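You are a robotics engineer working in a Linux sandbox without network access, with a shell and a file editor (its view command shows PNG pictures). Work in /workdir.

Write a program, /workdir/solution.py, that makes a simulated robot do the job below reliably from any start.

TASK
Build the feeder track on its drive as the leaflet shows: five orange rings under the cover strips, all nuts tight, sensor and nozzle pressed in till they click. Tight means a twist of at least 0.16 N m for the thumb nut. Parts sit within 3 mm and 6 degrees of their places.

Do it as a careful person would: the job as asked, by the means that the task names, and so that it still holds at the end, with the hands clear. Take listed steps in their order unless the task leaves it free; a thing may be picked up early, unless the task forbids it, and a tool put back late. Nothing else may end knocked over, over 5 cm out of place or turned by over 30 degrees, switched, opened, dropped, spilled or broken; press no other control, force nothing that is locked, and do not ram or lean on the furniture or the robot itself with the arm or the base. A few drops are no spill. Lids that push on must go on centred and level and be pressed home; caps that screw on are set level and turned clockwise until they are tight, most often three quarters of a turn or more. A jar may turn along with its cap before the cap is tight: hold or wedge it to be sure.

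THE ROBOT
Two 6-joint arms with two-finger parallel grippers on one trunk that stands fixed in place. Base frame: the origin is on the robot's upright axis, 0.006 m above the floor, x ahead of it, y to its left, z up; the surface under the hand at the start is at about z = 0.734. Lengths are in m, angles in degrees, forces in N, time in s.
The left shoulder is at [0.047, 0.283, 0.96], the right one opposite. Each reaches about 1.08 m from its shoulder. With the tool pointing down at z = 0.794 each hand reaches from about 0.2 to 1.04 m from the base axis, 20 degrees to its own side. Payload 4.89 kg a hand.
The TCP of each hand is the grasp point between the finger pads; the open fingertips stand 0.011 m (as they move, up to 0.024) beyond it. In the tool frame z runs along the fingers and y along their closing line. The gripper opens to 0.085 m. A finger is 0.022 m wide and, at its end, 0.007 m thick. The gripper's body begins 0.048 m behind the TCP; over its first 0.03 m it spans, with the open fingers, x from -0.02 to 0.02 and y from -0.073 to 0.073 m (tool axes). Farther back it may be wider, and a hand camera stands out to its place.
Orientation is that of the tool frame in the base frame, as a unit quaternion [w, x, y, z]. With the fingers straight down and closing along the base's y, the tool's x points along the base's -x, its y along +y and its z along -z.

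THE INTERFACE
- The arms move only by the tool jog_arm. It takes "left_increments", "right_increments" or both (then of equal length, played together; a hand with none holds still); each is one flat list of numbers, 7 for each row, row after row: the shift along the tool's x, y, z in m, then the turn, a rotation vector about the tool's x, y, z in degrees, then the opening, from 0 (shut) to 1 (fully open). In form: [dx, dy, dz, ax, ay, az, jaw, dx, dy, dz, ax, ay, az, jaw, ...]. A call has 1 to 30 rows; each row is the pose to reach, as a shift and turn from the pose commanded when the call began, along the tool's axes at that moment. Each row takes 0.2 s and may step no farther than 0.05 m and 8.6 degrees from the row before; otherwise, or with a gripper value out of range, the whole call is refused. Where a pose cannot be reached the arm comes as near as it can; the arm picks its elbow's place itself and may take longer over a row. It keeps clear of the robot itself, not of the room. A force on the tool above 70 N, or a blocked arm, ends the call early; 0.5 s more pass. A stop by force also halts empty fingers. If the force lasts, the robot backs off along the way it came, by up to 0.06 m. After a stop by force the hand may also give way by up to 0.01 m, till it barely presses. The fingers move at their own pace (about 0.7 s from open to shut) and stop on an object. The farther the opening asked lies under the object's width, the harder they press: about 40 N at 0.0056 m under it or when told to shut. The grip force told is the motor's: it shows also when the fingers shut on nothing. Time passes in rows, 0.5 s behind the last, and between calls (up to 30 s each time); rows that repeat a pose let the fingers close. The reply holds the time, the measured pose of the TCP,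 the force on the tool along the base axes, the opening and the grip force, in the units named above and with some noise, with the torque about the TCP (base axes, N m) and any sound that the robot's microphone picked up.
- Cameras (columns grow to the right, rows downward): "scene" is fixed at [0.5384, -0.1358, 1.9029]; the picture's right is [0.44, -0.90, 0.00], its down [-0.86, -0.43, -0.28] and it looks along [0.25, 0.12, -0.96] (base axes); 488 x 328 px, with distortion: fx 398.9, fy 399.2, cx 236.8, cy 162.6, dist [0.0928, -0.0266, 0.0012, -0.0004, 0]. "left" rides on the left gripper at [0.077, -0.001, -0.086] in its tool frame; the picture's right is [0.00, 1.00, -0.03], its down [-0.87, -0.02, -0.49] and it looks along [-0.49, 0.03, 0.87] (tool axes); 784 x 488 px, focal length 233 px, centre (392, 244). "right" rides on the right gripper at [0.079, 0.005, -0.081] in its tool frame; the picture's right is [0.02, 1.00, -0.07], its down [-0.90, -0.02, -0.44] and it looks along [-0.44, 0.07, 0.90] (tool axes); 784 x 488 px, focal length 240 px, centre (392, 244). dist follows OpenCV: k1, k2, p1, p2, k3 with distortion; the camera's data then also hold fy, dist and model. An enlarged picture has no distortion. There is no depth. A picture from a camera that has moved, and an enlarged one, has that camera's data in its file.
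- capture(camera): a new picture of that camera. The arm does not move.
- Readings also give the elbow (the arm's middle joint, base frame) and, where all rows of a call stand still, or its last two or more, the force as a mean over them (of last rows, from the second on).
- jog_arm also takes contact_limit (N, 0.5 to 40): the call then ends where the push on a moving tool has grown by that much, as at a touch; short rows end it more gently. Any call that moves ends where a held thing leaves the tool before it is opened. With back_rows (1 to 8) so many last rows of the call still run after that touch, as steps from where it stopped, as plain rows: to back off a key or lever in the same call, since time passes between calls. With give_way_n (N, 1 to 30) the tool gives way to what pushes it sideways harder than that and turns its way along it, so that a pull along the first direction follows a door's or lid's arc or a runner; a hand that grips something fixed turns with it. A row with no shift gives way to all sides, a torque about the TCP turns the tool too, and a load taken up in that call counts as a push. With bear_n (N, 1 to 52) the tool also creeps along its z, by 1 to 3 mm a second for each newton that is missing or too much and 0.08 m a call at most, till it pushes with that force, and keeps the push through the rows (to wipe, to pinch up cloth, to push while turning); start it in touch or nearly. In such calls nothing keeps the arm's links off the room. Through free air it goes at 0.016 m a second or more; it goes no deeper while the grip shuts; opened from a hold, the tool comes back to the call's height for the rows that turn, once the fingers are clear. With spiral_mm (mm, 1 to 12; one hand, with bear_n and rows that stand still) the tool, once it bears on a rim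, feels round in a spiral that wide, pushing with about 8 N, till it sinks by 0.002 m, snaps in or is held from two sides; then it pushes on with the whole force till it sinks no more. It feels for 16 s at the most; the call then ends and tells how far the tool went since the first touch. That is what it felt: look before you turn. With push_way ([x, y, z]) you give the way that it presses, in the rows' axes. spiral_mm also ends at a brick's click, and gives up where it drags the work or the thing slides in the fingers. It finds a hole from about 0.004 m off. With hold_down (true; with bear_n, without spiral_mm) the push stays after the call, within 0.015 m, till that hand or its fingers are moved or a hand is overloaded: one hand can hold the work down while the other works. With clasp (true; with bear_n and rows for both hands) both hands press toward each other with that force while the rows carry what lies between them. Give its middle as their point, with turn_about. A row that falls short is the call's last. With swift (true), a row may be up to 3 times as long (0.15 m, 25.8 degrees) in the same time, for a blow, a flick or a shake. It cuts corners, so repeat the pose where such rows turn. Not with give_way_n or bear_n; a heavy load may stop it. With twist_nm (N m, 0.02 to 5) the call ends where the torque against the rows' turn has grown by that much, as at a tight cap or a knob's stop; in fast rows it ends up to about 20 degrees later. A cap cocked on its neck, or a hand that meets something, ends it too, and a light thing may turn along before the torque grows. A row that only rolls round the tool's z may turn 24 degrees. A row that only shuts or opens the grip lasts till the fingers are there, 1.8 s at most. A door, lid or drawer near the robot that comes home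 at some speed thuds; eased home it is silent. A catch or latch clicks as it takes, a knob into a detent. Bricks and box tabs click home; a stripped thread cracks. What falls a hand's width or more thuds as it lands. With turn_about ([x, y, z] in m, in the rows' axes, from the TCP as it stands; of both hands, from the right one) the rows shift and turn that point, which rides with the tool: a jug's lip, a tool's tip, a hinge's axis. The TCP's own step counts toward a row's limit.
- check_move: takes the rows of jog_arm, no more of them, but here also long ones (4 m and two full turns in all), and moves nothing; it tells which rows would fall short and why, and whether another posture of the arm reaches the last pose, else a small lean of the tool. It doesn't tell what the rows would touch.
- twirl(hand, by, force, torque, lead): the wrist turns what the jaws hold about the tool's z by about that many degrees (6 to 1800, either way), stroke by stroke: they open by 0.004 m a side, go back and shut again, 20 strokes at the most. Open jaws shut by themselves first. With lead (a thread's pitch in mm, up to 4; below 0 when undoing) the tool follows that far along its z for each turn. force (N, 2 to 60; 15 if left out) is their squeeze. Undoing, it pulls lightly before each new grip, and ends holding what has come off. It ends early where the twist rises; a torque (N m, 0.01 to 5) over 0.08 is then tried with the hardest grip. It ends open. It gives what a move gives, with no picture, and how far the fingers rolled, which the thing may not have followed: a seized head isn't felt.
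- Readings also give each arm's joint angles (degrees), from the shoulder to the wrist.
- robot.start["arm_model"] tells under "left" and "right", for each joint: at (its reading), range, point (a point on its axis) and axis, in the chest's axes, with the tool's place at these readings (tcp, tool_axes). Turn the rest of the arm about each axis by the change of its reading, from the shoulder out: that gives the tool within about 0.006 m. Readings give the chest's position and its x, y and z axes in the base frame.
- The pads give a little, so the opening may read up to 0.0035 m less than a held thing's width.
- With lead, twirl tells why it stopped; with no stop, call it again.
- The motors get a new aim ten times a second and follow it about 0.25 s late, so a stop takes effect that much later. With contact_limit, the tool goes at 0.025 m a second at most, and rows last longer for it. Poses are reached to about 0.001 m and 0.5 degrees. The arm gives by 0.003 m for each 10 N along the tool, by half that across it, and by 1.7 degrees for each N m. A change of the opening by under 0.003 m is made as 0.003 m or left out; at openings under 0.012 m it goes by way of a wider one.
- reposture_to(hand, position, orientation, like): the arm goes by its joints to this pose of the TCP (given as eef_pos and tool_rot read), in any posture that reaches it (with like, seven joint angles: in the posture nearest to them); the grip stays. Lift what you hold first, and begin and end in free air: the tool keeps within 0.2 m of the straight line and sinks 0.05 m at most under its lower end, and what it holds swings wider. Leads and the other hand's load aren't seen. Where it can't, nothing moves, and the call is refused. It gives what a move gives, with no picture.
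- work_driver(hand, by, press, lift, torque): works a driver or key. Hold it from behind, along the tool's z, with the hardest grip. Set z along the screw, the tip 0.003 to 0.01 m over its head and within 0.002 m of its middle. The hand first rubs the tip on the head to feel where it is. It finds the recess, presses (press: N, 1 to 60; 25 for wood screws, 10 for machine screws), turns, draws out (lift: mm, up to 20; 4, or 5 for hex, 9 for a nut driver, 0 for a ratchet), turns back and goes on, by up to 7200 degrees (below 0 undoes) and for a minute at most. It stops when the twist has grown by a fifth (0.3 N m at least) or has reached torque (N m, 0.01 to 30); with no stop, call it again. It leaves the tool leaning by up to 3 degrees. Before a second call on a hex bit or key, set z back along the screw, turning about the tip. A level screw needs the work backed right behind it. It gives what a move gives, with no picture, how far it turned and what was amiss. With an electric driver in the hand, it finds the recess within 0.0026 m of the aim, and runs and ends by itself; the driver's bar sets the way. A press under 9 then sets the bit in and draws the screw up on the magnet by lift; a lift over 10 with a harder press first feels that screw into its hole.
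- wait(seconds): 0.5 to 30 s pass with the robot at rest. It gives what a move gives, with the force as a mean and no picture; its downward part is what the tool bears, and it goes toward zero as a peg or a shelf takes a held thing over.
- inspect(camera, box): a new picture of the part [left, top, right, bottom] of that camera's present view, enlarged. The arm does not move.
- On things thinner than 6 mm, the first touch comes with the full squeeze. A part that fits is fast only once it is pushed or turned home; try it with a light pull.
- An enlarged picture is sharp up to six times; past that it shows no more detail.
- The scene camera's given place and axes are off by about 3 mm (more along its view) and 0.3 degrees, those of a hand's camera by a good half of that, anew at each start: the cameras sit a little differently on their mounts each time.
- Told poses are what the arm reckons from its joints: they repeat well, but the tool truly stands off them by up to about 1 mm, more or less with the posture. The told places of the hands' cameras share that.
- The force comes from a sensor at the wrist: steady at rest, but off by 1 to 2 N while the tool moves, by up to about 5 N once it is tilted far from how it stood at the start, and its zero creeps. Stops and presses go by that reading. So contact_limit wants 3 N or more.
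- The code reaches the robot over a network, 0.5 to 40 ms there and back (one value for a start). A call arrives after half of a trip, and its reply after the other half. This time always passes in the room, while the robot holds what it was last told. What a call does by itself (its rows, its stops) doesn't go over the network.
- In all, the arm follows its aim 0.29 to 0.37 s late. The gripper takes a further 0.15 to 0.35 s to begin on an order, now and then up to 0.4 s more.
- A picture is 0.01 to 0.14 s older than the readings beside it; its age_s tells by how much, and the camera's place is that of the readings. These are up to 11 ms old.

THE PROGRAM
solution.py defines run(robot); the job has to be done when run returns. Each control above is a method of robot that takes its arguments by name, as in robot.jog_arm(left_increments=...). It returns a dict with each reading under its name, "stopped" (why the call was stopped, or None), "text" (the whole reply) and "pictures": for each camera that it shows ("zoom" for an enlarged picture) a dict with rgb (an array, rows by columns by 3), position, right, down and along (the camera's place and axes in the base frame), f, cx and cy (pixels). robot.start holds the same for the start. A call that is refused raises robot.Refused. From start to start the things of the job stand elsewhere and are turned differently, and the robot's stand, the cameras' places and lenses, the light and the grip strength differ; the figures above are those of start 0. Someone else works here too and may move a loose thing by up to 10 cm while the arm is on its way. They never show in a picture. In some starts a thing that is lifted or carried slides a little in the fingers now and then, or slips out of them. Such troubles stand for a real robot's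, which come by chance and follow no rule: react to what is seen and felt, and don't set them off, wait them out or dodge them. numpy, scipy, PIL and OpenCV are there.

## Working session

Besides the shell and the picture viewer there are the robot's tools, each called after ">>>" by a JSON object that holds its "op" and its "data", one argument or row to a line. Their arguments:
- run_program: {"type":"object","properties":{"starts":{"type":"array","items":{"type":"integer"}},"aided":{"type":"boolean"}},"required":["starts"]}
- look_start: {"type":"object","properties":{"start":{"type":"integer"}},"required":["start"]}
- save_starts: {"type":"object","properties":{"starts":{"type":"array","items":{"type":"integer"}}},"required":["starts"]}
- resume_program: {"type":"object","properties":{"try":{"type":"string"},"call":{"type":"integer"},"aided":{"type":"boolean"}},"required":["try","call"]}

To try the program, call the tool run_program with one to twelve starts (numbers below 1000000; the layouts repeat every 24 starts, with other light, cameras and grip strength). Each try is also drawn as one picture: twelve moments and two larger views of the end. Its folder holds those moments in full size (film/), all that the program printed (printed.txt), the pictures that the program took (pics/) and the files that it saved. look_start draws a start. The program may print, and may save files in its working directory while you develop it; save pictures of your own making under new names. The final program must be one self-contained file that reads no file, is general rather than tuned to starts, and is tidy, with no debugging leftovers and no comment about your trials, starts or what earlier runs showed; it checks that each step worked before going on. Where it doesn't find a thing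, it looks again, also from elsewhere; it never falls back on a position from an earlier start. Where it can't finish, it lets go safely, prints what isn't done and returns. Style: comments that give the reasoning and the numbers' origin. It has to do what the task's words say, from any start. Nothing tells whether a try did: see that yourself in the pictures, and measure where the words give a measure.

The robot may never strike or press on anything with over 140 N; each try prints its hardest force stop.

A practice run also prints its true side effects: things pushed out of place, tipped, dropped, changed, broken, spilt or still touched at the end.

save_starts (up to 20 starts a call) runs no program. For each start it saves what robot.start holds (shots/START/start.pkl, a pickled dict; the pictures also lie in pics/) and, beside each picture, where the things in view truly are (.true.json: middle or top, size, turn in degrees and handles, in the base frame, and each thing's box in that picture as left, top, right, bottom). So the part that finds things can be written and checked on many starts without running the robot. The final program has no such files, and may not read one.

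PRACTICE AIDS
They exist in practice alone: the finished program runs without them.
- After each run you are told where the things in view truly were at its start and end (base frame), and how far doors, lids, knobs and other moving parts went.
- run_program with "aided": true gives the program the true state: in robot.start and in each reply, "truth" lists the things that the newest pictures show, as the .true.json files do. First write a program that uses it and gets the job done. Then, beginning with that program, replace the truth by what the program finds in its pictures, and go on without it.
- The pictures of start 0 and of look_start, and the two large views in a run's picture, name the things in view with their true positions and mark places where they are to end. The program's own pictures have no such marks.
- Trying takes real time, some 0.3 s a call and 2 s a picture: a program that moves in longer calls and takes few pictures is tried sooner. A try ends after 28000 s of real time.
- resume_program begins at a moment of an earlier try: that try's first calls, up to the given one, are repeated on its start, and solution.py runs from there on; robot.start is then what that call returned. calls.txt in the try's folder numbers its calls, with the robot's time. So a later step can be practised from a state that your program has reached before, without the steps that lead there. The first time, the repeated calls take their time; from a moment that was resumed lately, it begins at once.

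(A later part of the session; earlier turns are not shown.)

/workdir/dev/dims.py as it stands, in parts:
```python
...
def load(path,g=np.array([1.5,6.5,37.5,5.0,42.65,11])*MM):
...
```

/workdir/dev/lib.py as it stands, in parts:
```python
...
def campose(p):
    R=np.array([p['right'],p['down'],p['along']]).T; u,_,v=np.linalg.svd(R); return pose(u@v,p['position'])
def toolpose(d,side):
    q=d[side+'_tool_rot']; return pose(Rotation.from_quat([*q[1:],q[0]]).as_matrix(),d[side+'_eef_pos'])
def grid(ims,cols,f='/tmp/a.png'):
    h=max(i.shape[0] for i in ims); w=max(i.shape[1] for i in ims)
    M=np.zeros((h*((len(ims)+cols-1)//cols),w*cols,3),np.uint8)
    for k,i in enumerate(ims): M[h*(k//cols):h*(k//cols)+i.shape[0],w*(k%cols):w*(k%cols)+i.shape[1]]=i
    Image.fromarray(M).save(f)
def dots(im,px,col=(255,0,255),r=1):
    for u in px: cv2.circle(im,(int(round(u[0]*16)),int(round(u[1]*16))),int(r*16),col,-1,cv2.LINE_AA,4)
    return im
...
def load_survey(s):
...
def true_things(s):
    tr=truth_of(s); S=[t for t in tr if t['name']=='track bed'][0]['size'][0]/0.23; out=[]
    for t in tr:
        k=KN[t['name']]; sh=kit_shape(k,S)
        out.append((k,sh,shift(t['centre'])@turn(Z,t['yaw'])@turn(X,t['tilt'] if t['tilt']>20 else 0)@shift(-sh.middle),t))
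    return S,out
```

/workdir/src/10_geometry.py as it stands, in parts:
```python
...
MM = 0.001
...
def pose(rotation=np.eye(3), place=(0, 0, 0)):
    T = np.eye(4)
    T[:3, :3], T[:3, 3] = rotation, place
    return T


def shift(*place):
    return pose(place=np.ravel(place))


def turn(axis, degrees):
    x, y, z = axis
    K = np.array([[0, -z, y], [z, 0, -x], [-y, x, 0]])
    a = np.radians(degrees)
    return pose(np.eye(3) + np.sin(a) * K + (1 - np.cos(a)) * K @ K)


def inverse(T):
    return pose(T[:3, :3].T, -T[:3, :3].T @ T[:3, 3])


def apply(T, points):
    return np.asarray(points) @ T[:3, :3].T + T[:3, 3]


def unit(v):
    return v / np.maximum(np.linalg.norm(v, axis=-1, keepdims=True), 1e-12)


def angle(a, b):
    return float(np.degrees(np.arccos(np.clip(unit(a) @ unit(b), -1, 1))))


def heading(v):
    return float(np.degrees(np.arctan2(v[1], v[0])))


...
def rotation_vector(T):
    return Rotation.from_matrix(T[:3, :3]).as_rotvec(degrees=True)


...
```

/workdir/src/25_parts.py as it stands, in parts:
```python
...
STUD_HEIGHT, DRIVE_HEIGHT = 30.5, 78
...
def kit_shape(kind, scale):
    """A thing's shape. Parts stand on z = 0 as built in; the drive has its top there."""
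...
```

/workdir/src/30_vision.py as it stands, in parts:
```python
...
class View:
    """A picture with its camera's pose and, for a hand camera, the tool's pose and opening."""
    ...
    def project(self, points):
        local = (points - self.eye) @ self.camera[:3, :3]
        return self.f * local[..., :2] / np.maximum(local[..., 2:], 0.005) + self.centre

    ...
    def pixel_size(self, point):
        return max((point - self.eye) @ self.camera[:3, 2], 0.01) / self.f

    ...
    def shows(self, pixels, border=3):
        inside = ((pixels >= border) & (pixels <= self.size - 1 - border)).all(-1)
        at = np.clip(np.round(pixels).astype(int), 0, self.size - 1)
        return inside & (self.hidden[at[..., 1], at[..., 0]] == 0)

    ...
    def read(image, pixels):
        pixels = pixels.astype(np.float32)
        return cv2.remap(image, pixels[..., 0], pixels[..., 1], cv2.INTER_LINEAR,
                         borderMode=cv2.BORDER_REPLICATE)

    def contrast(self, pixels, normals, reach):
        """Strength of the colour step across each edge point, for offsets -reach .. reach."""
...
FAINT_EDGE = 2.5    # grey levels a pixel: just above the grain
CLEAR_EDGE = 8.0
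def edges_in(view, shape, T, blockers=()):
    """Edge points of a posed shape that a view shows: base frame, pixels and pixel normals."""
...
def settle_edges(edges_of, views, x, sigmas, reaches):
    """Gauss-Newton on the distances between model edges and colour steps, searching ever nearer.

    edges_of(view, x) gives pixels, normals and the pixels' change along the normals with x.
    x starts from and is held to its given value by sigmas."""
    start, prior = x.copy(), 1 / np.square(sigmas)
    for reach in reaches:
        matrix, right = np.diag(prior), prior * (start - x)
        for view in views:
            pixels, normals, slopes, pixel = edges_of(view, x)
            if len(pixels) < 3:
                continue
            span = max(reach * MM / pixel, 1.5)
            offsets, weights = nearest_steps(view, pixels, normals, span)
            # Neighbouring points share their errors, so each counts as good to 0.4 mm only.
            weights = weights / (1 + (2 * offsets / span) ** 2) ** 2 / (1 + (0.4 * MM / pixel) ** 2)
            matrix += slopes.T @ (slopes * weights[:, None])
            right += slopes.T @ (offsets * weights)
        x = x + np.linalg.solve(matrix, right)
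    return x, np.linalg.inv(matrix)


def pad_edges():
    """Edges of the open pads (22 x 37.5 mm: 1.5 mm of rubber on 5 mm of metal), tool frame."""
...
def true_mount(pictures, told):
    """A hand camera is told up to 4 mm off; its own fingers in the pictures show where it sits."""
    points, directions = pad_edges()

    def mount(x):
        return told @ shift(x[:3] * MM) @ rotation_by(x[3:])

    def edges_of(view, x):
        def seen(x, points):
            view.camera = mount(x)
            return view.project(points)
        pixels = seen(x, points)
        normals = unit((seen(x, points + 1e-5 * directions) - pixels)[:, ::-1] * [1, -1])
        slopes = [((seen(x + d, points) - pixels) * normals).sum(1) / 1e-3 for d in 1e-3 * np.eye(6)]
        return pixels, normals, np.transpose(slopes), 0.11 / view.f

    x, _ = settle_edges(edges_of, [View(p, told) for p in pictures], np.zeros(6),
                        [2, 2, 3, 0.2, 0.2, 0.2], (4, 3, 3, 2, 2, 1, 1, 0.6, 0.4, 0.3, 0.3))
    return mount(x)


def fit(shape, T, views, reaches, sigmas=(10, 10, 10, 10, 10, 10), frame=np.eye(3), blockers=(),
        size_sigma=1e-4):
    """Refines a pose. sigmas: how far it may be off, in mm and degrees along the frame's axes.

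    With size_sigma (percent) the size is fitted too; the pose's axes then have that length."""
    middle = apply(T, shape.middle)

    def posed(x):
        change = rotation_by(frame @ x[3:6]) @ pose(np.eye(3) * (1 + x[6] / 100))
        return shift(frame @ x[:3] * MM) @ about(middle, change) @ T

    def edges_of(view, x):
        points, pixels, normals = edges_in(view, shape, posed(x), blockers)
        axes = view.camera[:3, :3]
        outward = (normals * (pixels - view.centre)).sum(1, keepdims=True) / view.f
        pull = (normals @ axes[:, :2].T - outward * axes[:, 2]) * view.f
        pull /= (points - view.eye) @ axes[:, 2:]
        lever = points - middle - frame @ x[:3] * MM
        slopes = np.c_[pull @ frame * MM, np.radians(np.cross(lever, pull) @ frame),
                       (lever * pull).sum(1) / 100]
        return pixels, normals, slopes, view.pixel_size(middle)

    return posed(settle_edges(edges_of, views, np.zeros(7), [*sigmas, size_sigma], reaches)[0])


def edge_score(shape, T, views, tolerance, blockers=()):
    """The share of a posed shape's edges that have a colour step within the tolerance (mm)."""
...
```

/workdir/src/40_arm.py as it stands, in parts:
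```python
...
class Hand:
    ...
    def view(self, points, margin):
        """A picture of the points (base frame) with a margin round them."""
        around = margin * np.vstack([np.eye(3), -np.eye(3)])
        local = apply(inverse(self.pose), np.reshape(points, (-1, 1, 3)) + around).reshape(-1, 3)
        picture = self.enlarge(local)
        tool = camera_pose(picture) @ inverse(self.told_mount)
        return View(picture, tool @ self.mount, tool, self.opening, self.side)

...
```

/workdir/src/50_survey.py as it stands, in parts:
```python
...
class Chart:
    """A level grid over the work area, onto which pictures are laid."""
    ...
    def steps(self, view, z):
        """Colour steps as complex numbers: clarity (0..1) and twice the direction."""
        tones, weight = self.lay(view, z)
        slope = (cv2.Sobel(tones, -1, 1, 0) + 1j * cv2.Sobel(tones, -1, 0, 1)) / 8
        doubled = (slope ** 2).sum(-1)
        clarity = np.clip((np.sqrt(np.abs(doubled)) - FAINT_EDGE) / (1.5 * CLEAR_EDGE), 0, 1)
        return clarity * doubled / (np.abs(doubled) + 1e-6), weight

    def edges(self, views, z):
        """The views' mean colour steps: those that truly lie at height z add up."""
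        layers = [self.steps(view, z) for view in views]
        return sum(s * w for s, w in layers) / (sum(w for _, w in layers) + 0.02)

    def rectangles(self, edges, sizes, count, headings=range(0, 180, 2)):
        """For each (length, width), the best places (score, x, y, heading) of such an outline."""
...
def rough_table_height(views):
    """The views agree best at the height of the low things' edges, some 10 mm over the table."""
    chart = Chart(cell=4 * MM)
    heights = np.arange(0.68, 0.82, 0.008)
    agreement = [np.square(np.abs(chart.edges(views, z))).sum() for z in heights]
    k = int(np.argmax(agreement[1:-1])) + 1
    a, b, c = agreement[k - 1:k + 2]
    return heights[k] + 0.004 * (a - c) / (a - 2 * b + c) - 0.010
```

View /tmp/a.png

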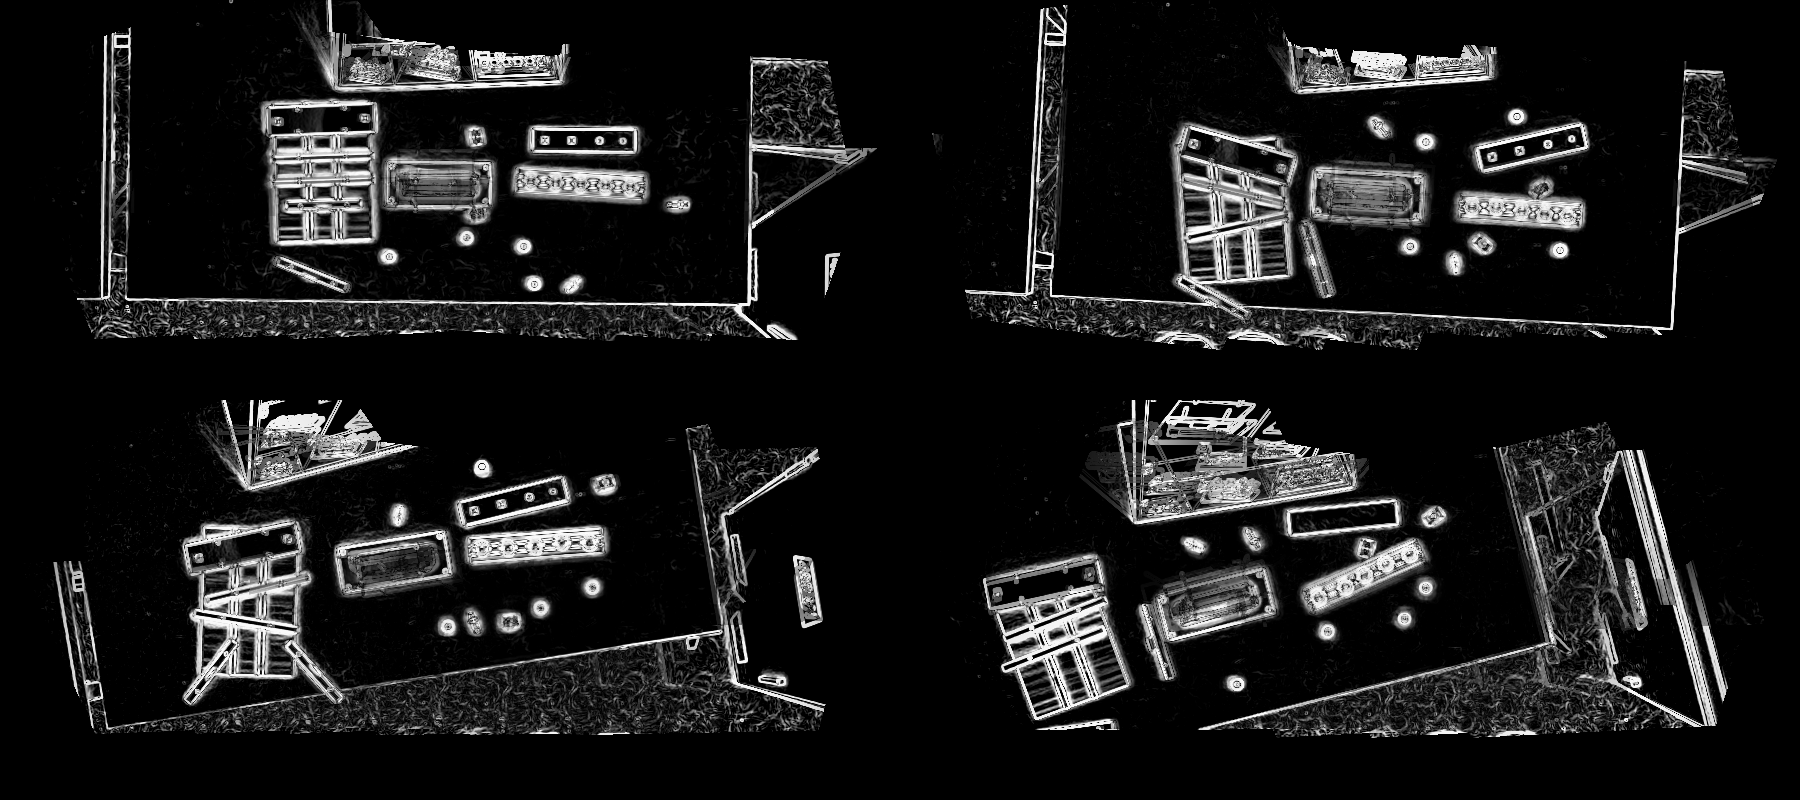

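```bash
cd /workdir && python3 - <<'E'
p='/workdir/src/50_survey.py'; s=open(p).read()
s=s.replace("""        clarity = np.clip((np.sqrt(np.abs(doubled)) - FAINT_EDGE) / (1.5 * CLEAR_EDGE), 0, 1)
        return clarity * doubled""","""        size = np.sqrt(np.abs(doubled))
        crest = np.maximum(size - 0.7 * cv2.GaussianBlur(size, (0, 0), 1.5) - 1, 0)    # no soft shadows
        return crest / (crest + CLEAR_EDGE / 2) * doubled""")
s=s.replace("- 0.010\n","- 0.012\n").replace("some 10 mm over","some 12 mm over")
s+='''

def best_views(views, point, count):
    """The views that show a point most steeply."""
    showing = [view for view in views if view.shows(view.project(point), 15)]
    return sorted(showing, key=lambda view: angle(view.eye - point, Z))[:count]


def find_drive(views):
    """The drive, by its base plate's outline first and then by all its edges, with the kit's scale."""
    table, chart = rough_table_height(views), Chart()
    scales = (0.93, 0.965, 1.0, 1.035, 1.07)
    sizes = [np.ptp(kit_shape("drive", scale).corners, axis=0)[:2] for scale in scales]
    outlines = chart.rectangles(chart.edges(views, table + 0.007), sizes, 3, range(46, 136, 2))
    tried = []
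    for scale, places in zip(scales, outlines):
        shape = kit_shape("drive", scale)
        for _, x, y, degrees in places:
            T = shift(x, y, table + DRIVE_HEIGHT * scale * MM) @ turn(Z, degrees - 180)
            near = best_views(views, T[:3, 3], 4)
            T = fit(shape, T, near, (5, 4, 3, 2, 1.5, 1), (5, 5, 8, 0.01, 0.01, 3), size_sigma=3)
            grown = np.linalg.norm(T[:3, 0])
            tried.append((edge_score(shape, T, near, 1), scale * grown, pose(T[:3, :3] / grown, T[:3, 3])))
    return tried
'''
open(p,'w').write(s)
E
cat > /tmp/v.py <<'E'
exec(open('/workdir/dev/lib.py').read())
from multiprocessing import Pool
cv2.setNumThreads(1)
def job(s):
    V=load_survey(s)['survey']; S,tr=true_things(s)
    tz=np.median([apply(T,sh.corners)[:,2].min() for k,sh,T,t in tr if k in('stop','air','nut')])
    t0=time.time(); r=sorted(find_drive(V),key=lambda a:-a[0]); sc,S1,T=r[0]
    other=max([a[0] for a in r if np.linalg.norm(a[2][:3,3]-T[:3,3])>0.02]+[0])
    return f"{s} score {sc:.2f} other {other:.2f} S {S1:.3f}/{S:.3f} table err {(T[2,3]-0.078*S1-tz)*1000:.1f} {T[:3,3]} {heading(T[:3,0]):.2f} {time.time()-t0:.0f}s"
with Pool(2) as p:
    for l in p.imap(job,[s+k for s in range(12) for k in (0,24)]): print(l)
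E
OMP_NUM_THREADS=1 OPENBLAS_NUM_THREADS=1 python3 /tmp/v.py
```

```text
0 score 0.83 other 0.38 S 0.924/0.926 table err 0.9 [0.8313 0.0228 0.8063] -90.55 7s
24 score 0.81 other 0.41 S 0.921/0.926 table err 0.8 [0.8308 0.0212 0.806 ] -90.69 8s
1 score 0.88 other 0.30 S 0.968/0.970 table err 0.3 [ 0.8074 -0.0369  0.8101] -93.13 7s
25 score 0.80 other 0.28 S 0.961/0.970 table err 2.0 [ 0.8072 -0.037   0.8113] -93.10 7s
2 score 0.79 other 0.28 S 1.065/1.070 table err -2.7 [ 0.8364 -0.0152  0.8115] -85.51 6s
26 score 0.61 other 0.40 S 1.030/1.070 table err 6.2 [ 0.8383 -0.0131  0.8176] -85.23 7s
3 score 0.81 other 0.40 S 0.964/0.961 table err -2.3 [ 0.8554 -0.2004  0.8197] -103.33 7s
27 score 0.83 other 0.39 S 0.959/0.961 table err -2.9 [ 0.8548 -0.2     0.8188] -103.35 7s
4 score 0.86 other 0.31 S 1.066/1.065 table err -1.3 [ 0.8054 -0.0561  0.819 ] -92.39 6s
28 score 0.76 other 0.48 S 1.059/1.065 table err -1.1 [ 0.8066 -0.056   0.8186] -92.02 7s
5 score 0.85 other 0.33 S 0.943/0.935 table err -4.1 [0.8245 0.0455 0.8177] -91.12 7s
29 score 0.84 other 0.32 S 0.932/0.935 table err 0.6 [0.8227 0.0447 0.8215] -91.10 7s
6 score 0.81 other 0.26 S 0.964/0.965 table err -1.6 [0.8753 0.1112 0.8175] -80.54 7s
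30 score 0.81 other 0.47 S 0.963/0.965 table err -0.1 [0.8749 0.1105 0.8188] -80.58 6s
7 score 0.86 other 0.33 S 0.926/0.939 table err 0.7 [ 0.8413 -0.0635  0.8131] -87.69 7s
31 score 0.83 other 0.35 S 0.938/0.939 table err -1.1 [ 0.8431 -0.065   0.8123] -87.79 7s
8 score 0.84 other 0.41 S 0.978/0.978 table err 0.2 [0.7889 0.2681 0.8107] -75.16 8s
32 score 0.80 other 0.41 S 0.978/0.978 table err -0.2 [0.79   0.267  0.8102] -75.33 7s
9 score 0.82 other 0.51 S 1.056/1.052 table err -1.7 [ 0.85   -0.0287  0.816 ] -96.31 7s
33 score 0.68 other 0.36 S 1.048/1.052 table err 2.1 [ 0.8497 -0.0275  0.8192] -96.19 7s
10 score 0.72 other 0.32 S 1.079/1.074 table err -8.0 [0.8601 0.1248 0.8122] -84.38 7s
34 score 0.80 other 0.40 S 1.066/1.074 table err 5.3 [0.8609 0.1222 0.8245] -84.63 7s
11 score 0.79 other 0.32 S 0.982/0.987 table err -1.0 [ 0.8476 -0.0494  0.8167] -92.42 6s
35 score 0.86 other 0.33 S 0.974/0.987 table err 2.7 [ 0.8463 -0.0491  0.8198] -92.67 7s
```

```bash
cd /workdir && cat >> dev/lib.py <<'E'
def overlay(view,items,centre=None,half=0.14,out=(520,330)):
    """crop round centre, enlarged, with model edges"""
    if centre is None: lo=np.zeros(2); k=out[0]/784
    else:
        c=view.project(np.asarray(centre)); r=half/view.pixel_size(np.asarray(centre)); k=out[0]/(2*r); lo=c-np.array(out)/2/k
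    im=cv2.warpAffine(view.rgb,np.array([[k,0,-lo[0]*k],[0,k,-lo[1]*k]]),out,flags=cv2.INTER_CUBIC)
    for n,(sh,T) in enumerate(items):
        dots(im,(edges_in(view,sh,T)[1]-lo)*k,[(255,0,255),(0,255,0),(0,255,255),(255,255,0)][n%4],0.7)
    return im
def pmap(job,args):
    from multiprocessing import Pool
    cv2.setNumThreads(1)
    with Pool(2) as p:
        for l in p.imap(job,args): yield l
ALL=[s+k for s in range(12) for k in (0,24)]
E
sed -i '1i import os; os.environ["OMP_NUM_THREADS"]=os.environ["OPENBLAS_NUM_THREADS"]="1"' dev/lib.py
cat > /tmp/v.py <<'E'
exec(open('/workdir/dev/lib.py').read())
def job(s):
    V=load_survey(s)['survey']
    r=sorted(find_drive(V),key=lambda a:-a[0]); sc,S1,T=r[0]
    return [overlay(v,[(kit_shape('drive',S1),T)],T[:3,3]-[0,0,0.03],0.15) for v in best_views(V,T[:3,3],3)]
grid(sum(pmap(job,[10,34,26]),[]),3)
E
python3 /tmp/v.py
```

```text
(no output)
```

View /tmp/a.png

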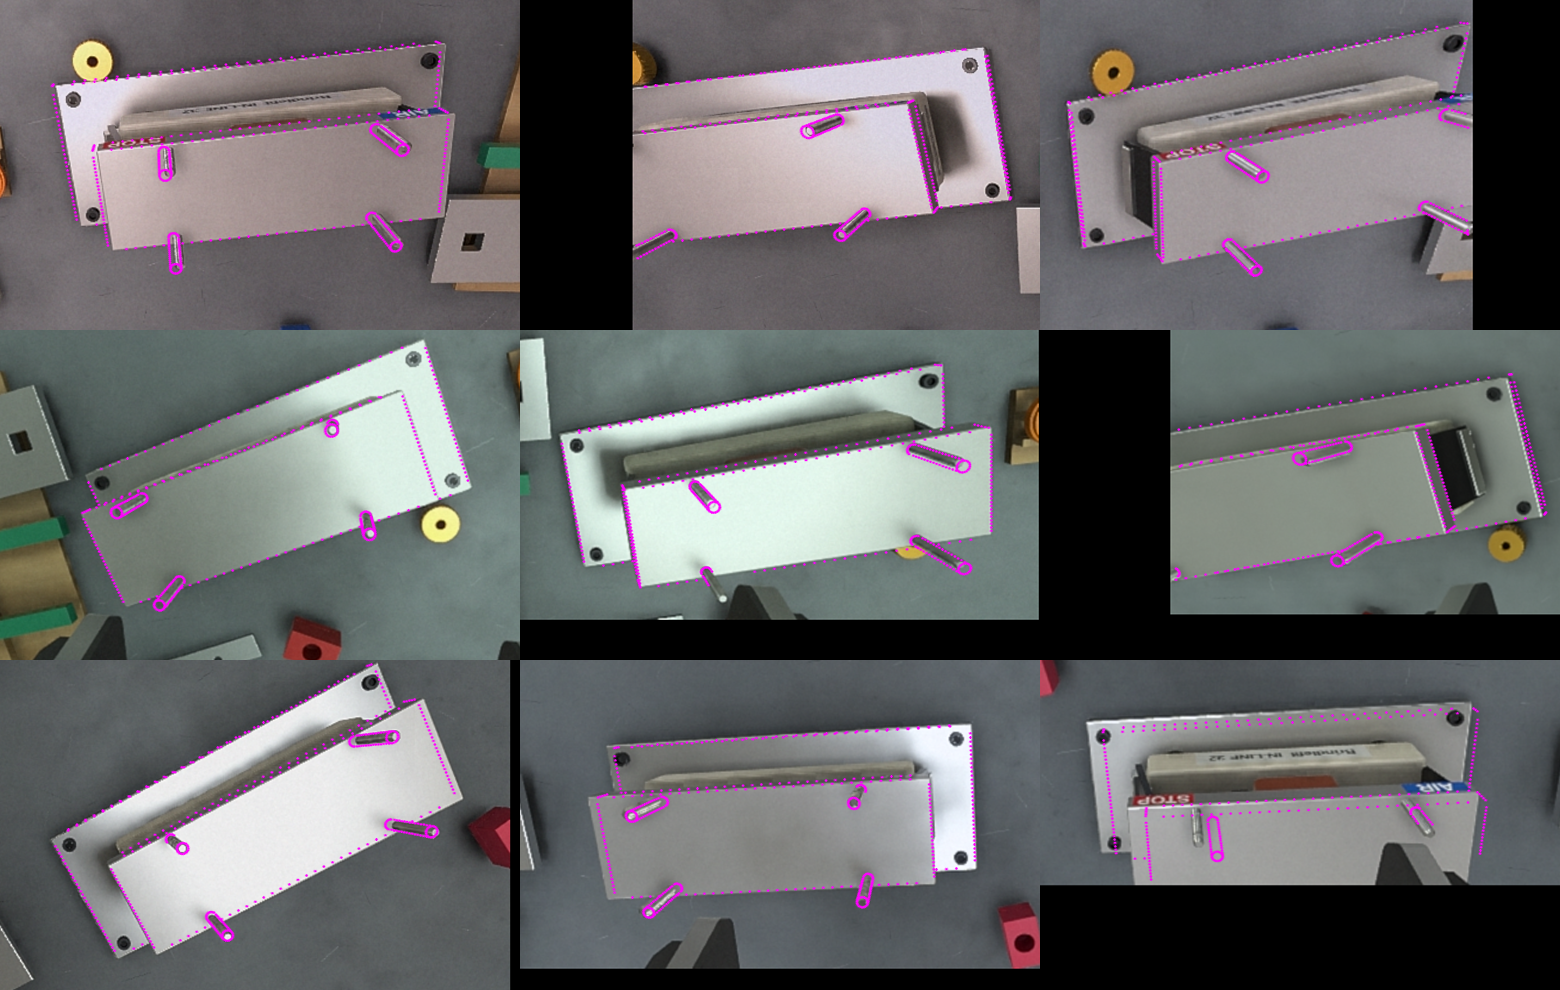

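```bash
cd /workdir && cat > dev/mounts.py <<'E'
exec(open('/workdir/dev/lib.py').read())
def job(s):
    st,out=pickle.load(open(f'/workdir/data/survey_{s}.pkl','rb')); txt=f'{s:2d} '; ims=[]
    for side in ('left','right'):
        M=inverse(toolpose(st,side))@campose(st['pictures'][side]); pics=[o[2] for o in out if o[:2]==('finger',side)]
        Mt=true_mount(pics,M); D=inverse(M)@Mt
        P,d=pad_edges(); sc=[]
        for p in pics:
            v=View(p,Mt); px=v.project(P); n=unit((v.project(P+1e-5*d)-px)[:,::-1]*[1,-1]); ok=v.shows(px)
            sc+=list(v.contrast(px[ok],n[ok],2).max(1)>3)
        txt+=f"| {np.round(D[:3,3]*1000,1)} {np.round(rotation_vector(D),2)} {np.mean(sc):.2f} "
        ims.append([dots(View(p,Mt).rgb.copy(),View(p,Mt).project(P),r=1.3) for p in pics[:2]])
    return txt,ims
R=dict(zip(ALL,pmap(job,ALL)))
for s in ALL: print(R[s][0])
sel=eval(sys.argv[1])
grid([cv2.resize(i,None,fx=.5,fy=.5,interpolation=cv2.INTER_AREA) for s in sel for k in (0,1) for i in R[s][1][k]],4)
E
python3 dev/mounts.py "[26,10,34]"
```

```text
 0 | [-1.4  1.   0.2] [-0.04 -0.05 -0.01] 1.00 | [-0.6  1.5  0.7] [-0.04  0.    0.11] 1.00 
24 | [ 1.4  1.7 -3.6] [ 0.02  0.02 -0.03] 0.99 | [ 0.6  2.3 -0.4] [-0.03 -0.02 -0.06] 0.99 
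 1 | [0.7 2.4 3.1] [0.01 0.04 0.01] 1.00 | [1.5 1.3 1. ] [-0.07 -0.08 -0.21] 1.00 
25 | [ 1.4  0.6 -1.2] [-0.04 -0.07 -0.22] 0.99 | [ 0.6  2.9 -0.4] [-0.01  0.01 -0.1 ] 1.00 
 2 | [-0.8  1.   2.4] [ 0.01 -0.04 -0.07] 0.64 | [-0.3  1.7  0.1] [-0.01 -0.02 -0.03] 1.00 
26 | [-0.8 -0.6  2. ] [-0.02  0.02 -0.01] 1.00 | [-1.4  0.9 -1.9] [-0.02 -0.06 -0.08] 0.30 
 3 | [-0.6  0.5 -0.3] [0.   0.01 0.02] 1.00 | [1.4 0.7 0.4] [0.02 0.02 0.04] 1.00 
27 | [ 0.   1.  -0.6] [-0.04 -0.05 -0.22] 1.00 | [1.4 1.8 0.1] [-0.    0.   -0.12] 0.64 
 4 | [-0.1  0.   2.4] [-0.02 -0.06 -0.04] 0.99 | [-0.2  1.9 -4.1] [-0.08  0.01 -0.02] 1.00 
28 | [-1.3  3.9 -1.8] [-0.05 -0.3  -0.51] 0.61 | [0.7 0.7 2.3] [0.03 0.06 0.06] 0.64 
 5 | [-1.4  2.1  3.4] [-0.01 -0.04 -0.08] 1.00 | [0.2 1.4 1.8] [-0.   -0.04 -0.08] 0.62 
29 | [-0.6  1.4  3.9] [-0.12  0.02 -0.03] 1.00 | [ 1.4  0.6 -3.1] [-0.05 -0.02 -0.13] 1.00 
 6 | [ 0.8  0.3 -2.5] [-0.02  0.15  0.07] 0.99 | [-0.6  0.6  3.7] [-0.03 -0.02  0.07] 1.00 
30 | [0.8 1.5 1.4] [ 0.04  0.04 -0.13] 1.00 | [ 0.5  1.2 -2.2] [-0.    0.11 -0.12] 0.99 
 7 | [-1.6 -0.3  0.5] [0.01 0.03 0.06] 1.00 | [-0.1  1.1  4.9] [-0.04 -0.03 -0.03] 0.65 
31 | [-0.7  1.6 -2. ] [-0.08 -0.03  0.03] 0.99 | [-1.2  1.   3.2] [-0.14 -0.09 -0.09] 1.00 
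 8 | [ 1.1  2.5 -1.8] [-0.09 -0.06 -0.1 ] 0.99 | [-0.   0.3  1. ] [-0.   -0.07 -0.06] 0.66 
32 | [0.2 1.5 4.3] [0.03 0.12 0.04] 1.00 | [-0.7  0.8  2.5] [-0.05 -0.02  0.01] 0.64 
 9 | [-2.5  1.7  0.1] [-0.02 -0.09 -0.03] 1.00 | [0.3 1.  1.2] [0.   0.05 0.1 ] 1.00 
33 | [ 0.1 -2.   0.3] [ 0.04 -0.01  0.01] 0.46 | [-0.3  1.2  3.3] [0.06 0.09 0.27] 1.00 
10 | [-0.5  0.9  2.2] [0.01 0.01 0.08] 0.66 | [-1.2 -0.4  0.2] [ 0.01 -0.04 -0.09] 0.32 
34 | [ 0.9  0.2 -0. ] [-0.   -0.09 -0.23] 0.52 | [ 0.6 -0.1  0.7] [0.06 0.1  0.07] 1.00 
11 | [-0.2  1.7  4. ] [ 0.   -0.    0.04] 0.62 | [-0.2  2.3  1.1] [ 0.02 -0.02  0.02] 1.00 
35 | [-0.7 -0.4 -1.8] [ 0.04 -0.09 -0.02] 1.00 | [-0.6  0.6 -2.9] [ 0.03 -0.08 -0.07] 0.99 
```

View /tmp/a.png

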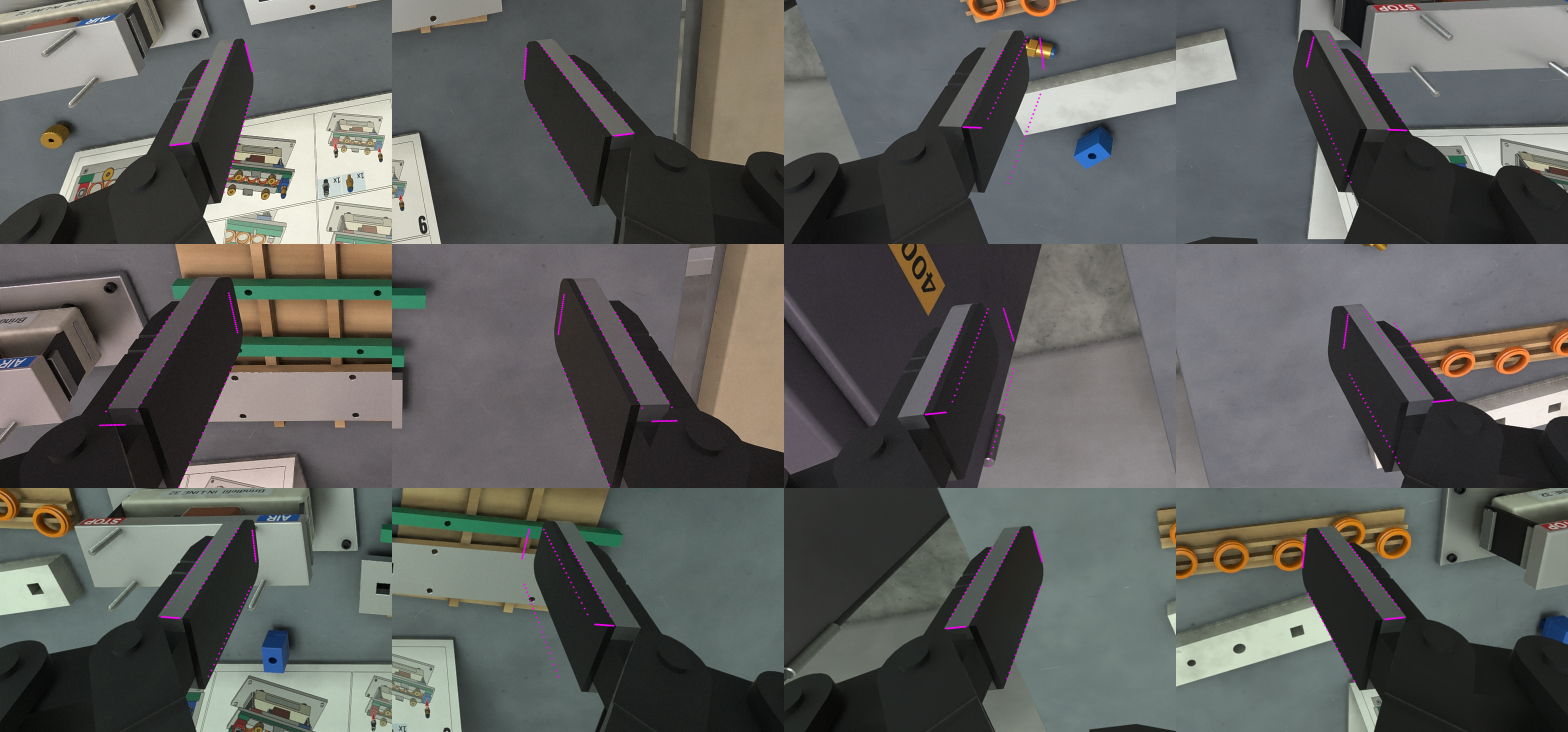

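```bash
cd /workdir && python3 - <<'E'
p='/workdir/src/30_vision.py'; s=open(p).read()
old=s[s.index('    x, _ = settle_edges(edges_of, [View(p, told)'):s.index('def fit(')]
new='''    # The pads' edges lie close together, so a coarse search over the camera's place comes first.
    views = [View(picture, told) for picture in pictures]
    trials = np.mgrid[-6:6.1:0.5, -6:7.1:0.5, -11:11.1:1].reshape(3, -1).T
    local = apply(inverse(told), points) - trials[:, None] * MM
    merit = 0
    for view in views:
        normals = edges_of(view, np.zeros(6))[1]
        pixels = view.f * local[..., :2] / local[..., 2:] + view.centre
        soft = cv2.GaussianBlur(view.tone.mean(-1), (0, 0), 2.5)
        slope = sum(view.read(slopes, pixels) * n for slopes, n in zip(np.gradient(soft)[::-1], normals.T))
        merit = merit + np.minimum(np.abs(slope), 4).sum(1)
    x = settle_edges(edges_of, views, np.r_[trials[np.argmax(merit)], 0, 0, 0],
                     [2, 2, 3, 0.15, 0.15, 0.15], (1, 0.8, 0.6, 0.4, 0.3, 0.3))
    return mount(x)


'''
s=s.replace(old,new).replace("    return x, np.linalg.inv(matrix)\n","    return x\n").replace("[*sigmas, size_sigma], reaches)[0])","[*sigmas, size_sigma], reaches))")
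open(p,'w').write(s)
E
python3 dev/mounts.py "[26]" | awk '{print}' | cut -c1-120 | tail -12
cat > /tmp/v.py <<'E'
exec(open('/workdir/dev/lib.py').read())
import copy
def job(s):
    V=load_survey(s)['survey']; S,tr=true_things(s)
    tz=np.median([apply(T,sh.corners)[:,2].min() for k,sh,T,t in tr if k in('stop','air','nut')])
    t0=time.time(); r=sorted(find_drive(V),key=lambda a:-a[0]); sc,S1,T=r[0]
    txt=f"{s} score {sc:.2f} S {S1:.3f}/{S:.3f} table err {(T[2,3]-0.078*S1-tz)*1000:.1f} {T[:3,3]} {heading(T[:3,0]):.2f} |"
    # error of small things per camera in tool axes
    for side in ('left','right'):
        E=[]
        for k,sh,Tt,t in tr:
            if k not in('nut','ring','stop','air'): continue
            for v in best_views([v for v in V if v.side==side],Tt[:3,3],6):
                if angle(v.eye-Tt[:3,3],Z)>35: continue
                F=fit(sh,Tt,[v],(3,2,1.5,1,1),(5,5,.01,.01,.01,.01)); E.append(v.tool[:3,:3].T@(F[:3,3]-Tt[:3,3]))
        if E: txt+=f' {np.round(np.median(E,0)[:2]*1000,1)}'
    return txt
for l in pmap(job,ALL): print(l)
E
python3 /tmp/v.py
```

```text
 6 | [ 0.9  0.3 -2.5] [-0.01  0.11  0.08] 0.99 | [-0.6  0.6  3.7] [-0.02  0.    0.06] 1.00 
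30 | [0.8 1.4 1.4] [ 0.04  0.01 -0.11] 1.00 | [ 0.6  1.2 -2.2] [ 0.01  0.05 -0.09] 0.99 
 7 | [-1.6 -0.3  0.5] [0.   0.04 0.05] 1.00 | [0.2 2.7 1.8] [-0.05 -0.03 -0.05] 1.00 
31 | [-0.8  1.7 -2. ] [-0.04 -0.01  0.03] 0.99 | [-1.2  1.   3.2] [-0.09 -0.07 -0.1 ] 1.00 
 8 | [ 1.1  2.6 -1.8] [-0.04 -0.06 -0.1 ] 0.99 | [ 0.1  1.8 -1.7] [-0.02 -0.07 -0.07] 0.99 
32 | [0.3 1.5 4.3] [0.03 0.09 0.06] 1.00 | [-0.6  2.3 -0.6] [-0.08 -0.01  0.02] 0.99 
 9 | [-2.6  1.7  0.1] [-0.   -0.05 -0.05] 1.00 | [0.3 1.  1.2] [0.01 0.05 0.09] 1.00 
33 | [ 2.1 -0.1  4.9] [ 0.04 -0.    0.01] 1.00 | [-0.4  1.2  3.3] [0.05 0.11 0.26] 1.00 
10 | [-0.5  2.1 -0.6] [0.01 0.03 0.08] 1.00 | [ 3.3 -0.4  0.9] [0.   0.07 0.17] 1.00 
34 | [-1.3  2.3  4.6] [ 0.01 -0.13 -0.23] 1.00 | [ 0.6 -0.2  0.7] [0.04 0.07 0.08] 1.00 
11 | [-0.3  3.2  0.8] [0.02 0.   0.04] 0.99 | [-0.2  2.3  1.1] [ 0.03 -0.01  0.01] 1.00 
35 | [-0.8 -0.5 -1.8] [ 0.02 -0.06 -0.03] 1.00 | [-0.7  0.6 -2.9] [ 0.02 -0.06 -0.08] 0.99 
0 score 0.83 S 0.924/0.926 table err 0.7 [0.8312 0.0229 0.8061] -90.53 | [-0.9  0. ] [-0.   0.1]
24 score 0.82 S 0.922/0.926 table err 0.8 [0.8308 0.0212 0.8059] -90.70 | [-0.3 -0.7] [-0.6  0.2]
1 score 0.87 S 0.968/0.970 table err 0.4 [ 0.8073 -0.0369  0.8102] -93.15 | [ 0.4 -0.2]
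25 score 0.80 S 0.961/0.970 table err 1.9 [ 0.8072 -0.037   0.8112] -93.10 | [-1.2  1.2] [-0.8 -0.3]
2 score 0.82 S 1.068/1.070 table err -0.1 [ 0.837  -0.0153  0.8143] -85.47 | [-0.4 -0.4] [-1.3 -0.3]
26 score 0.82 S 1.067/1.070 table err 0.0 [ 0.8362 -0.0153  0.8144] -85.49 | [ 0.3 -0.1] [-0.1 -0.1]
3 score 0.79 S 0.966/0.961 table err -0.8 [ 0.8553 -0.2003  0.8214] -103.39 | [-1.  -0.1]
27 score 0.84 S 0.961/0.961 table err -1.0 [ 0.8538 -0.2001  0.8208] -103.36 | [-0.3 -0.4]
4 score 0.85 S 1.067/1.065 table err -1.5 [ 0.8054 -0.0561  0.8189] -92.36 | [-0.4  0.7] [ 0.8 -0.1]
28 score 0.84 S 1.061/1.065 table err 0.0 [ 0.8049 -0.0559  0.82  ] -92.34 | [-0.5 -0.1] [0.4 0.8]
5 score 0.85 S 0.940/0.935 table err -0.7 [0.8238 0.0455 0.8208] -91.03 | [-0.1  0.2] [-0.7 -0.2]
29 score 0.84 S 0.933/0.935 table err 0.4 [0.8228 0.0447 0.8213] -91.09 | [ 0.5 -0. ] [0.1 0.1]
6 score 0.81 S 0.964/0.965 table err -1.3 [0.8751 0.1112 0.8177] -80.56 | [-0.6  0.5] [-0.3 -0.8]
30 score 0.80 S 0.962/0.965 table err 0.1 [0.875  0.1107 0.8189] -80.59 | [0.5 0.1] [ 0.5 -0. ]
7 score 0.86 S 0.928/0.939 table err 2.6 [ 0.8414 -0.0634  0.8151] -87.66 | [0.5 0.2] [1.  1.3]
31 score 0.83 S 0.938/0.939 table err -1.0 [ 0.8433 -0.0651  0.8123] -87.79 | [0.1 0.3] [0.5 0. ]
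8 score 0.84 S 0.978/0.978 table err 0.2 [0.7886 0.2681 0.8106] -75.25 | [0.3 0.4] [0.  0.2]
32 score 0.80 S 0.978/0.978 table err -0.2 [0.79   0.2669 0.8103] -75.32 | [-0.8 -0.1] [0.9 0.6]
9 score 0.82 S 1.057/1.052 table err -2.1 [ 0.8501 -0.0287  0.8157] -96.30 | [-1.   0.2] [-0.2 -0.4]
33 score 0.84 S 1.043/1.052 table err 2.0 [ 0.8492 -0.0277  0.8187] -96.46 | [ 0.  -0.3] [-0.5 -0.5]
10 score 0.82 S 1.069/1.074 table err -1.3 [0.8592 0.1266 0.8181] -84.50 | [-0.4  0.9] [-0.9 -0.2]
34 score 0.83 S 1.069/1.074 table err 0.4 [0.8587 0.1249 0.8198] -84.58 | [0.3 0.1] [-0.4  0.2]
11 score 0.81 S 0.979/0.987 table err 1.7 [ 0.8473 -0.0493  0.8191] -92.60 | [-0.3  0. ] [-0.7  0.2]
35 score 0.86 S 0.974/0.987 table err 2.8 [ 0.8463 -0.0492  0.8199] -92.66 | [-0.7  0.4] [-0.3  0.1]
```

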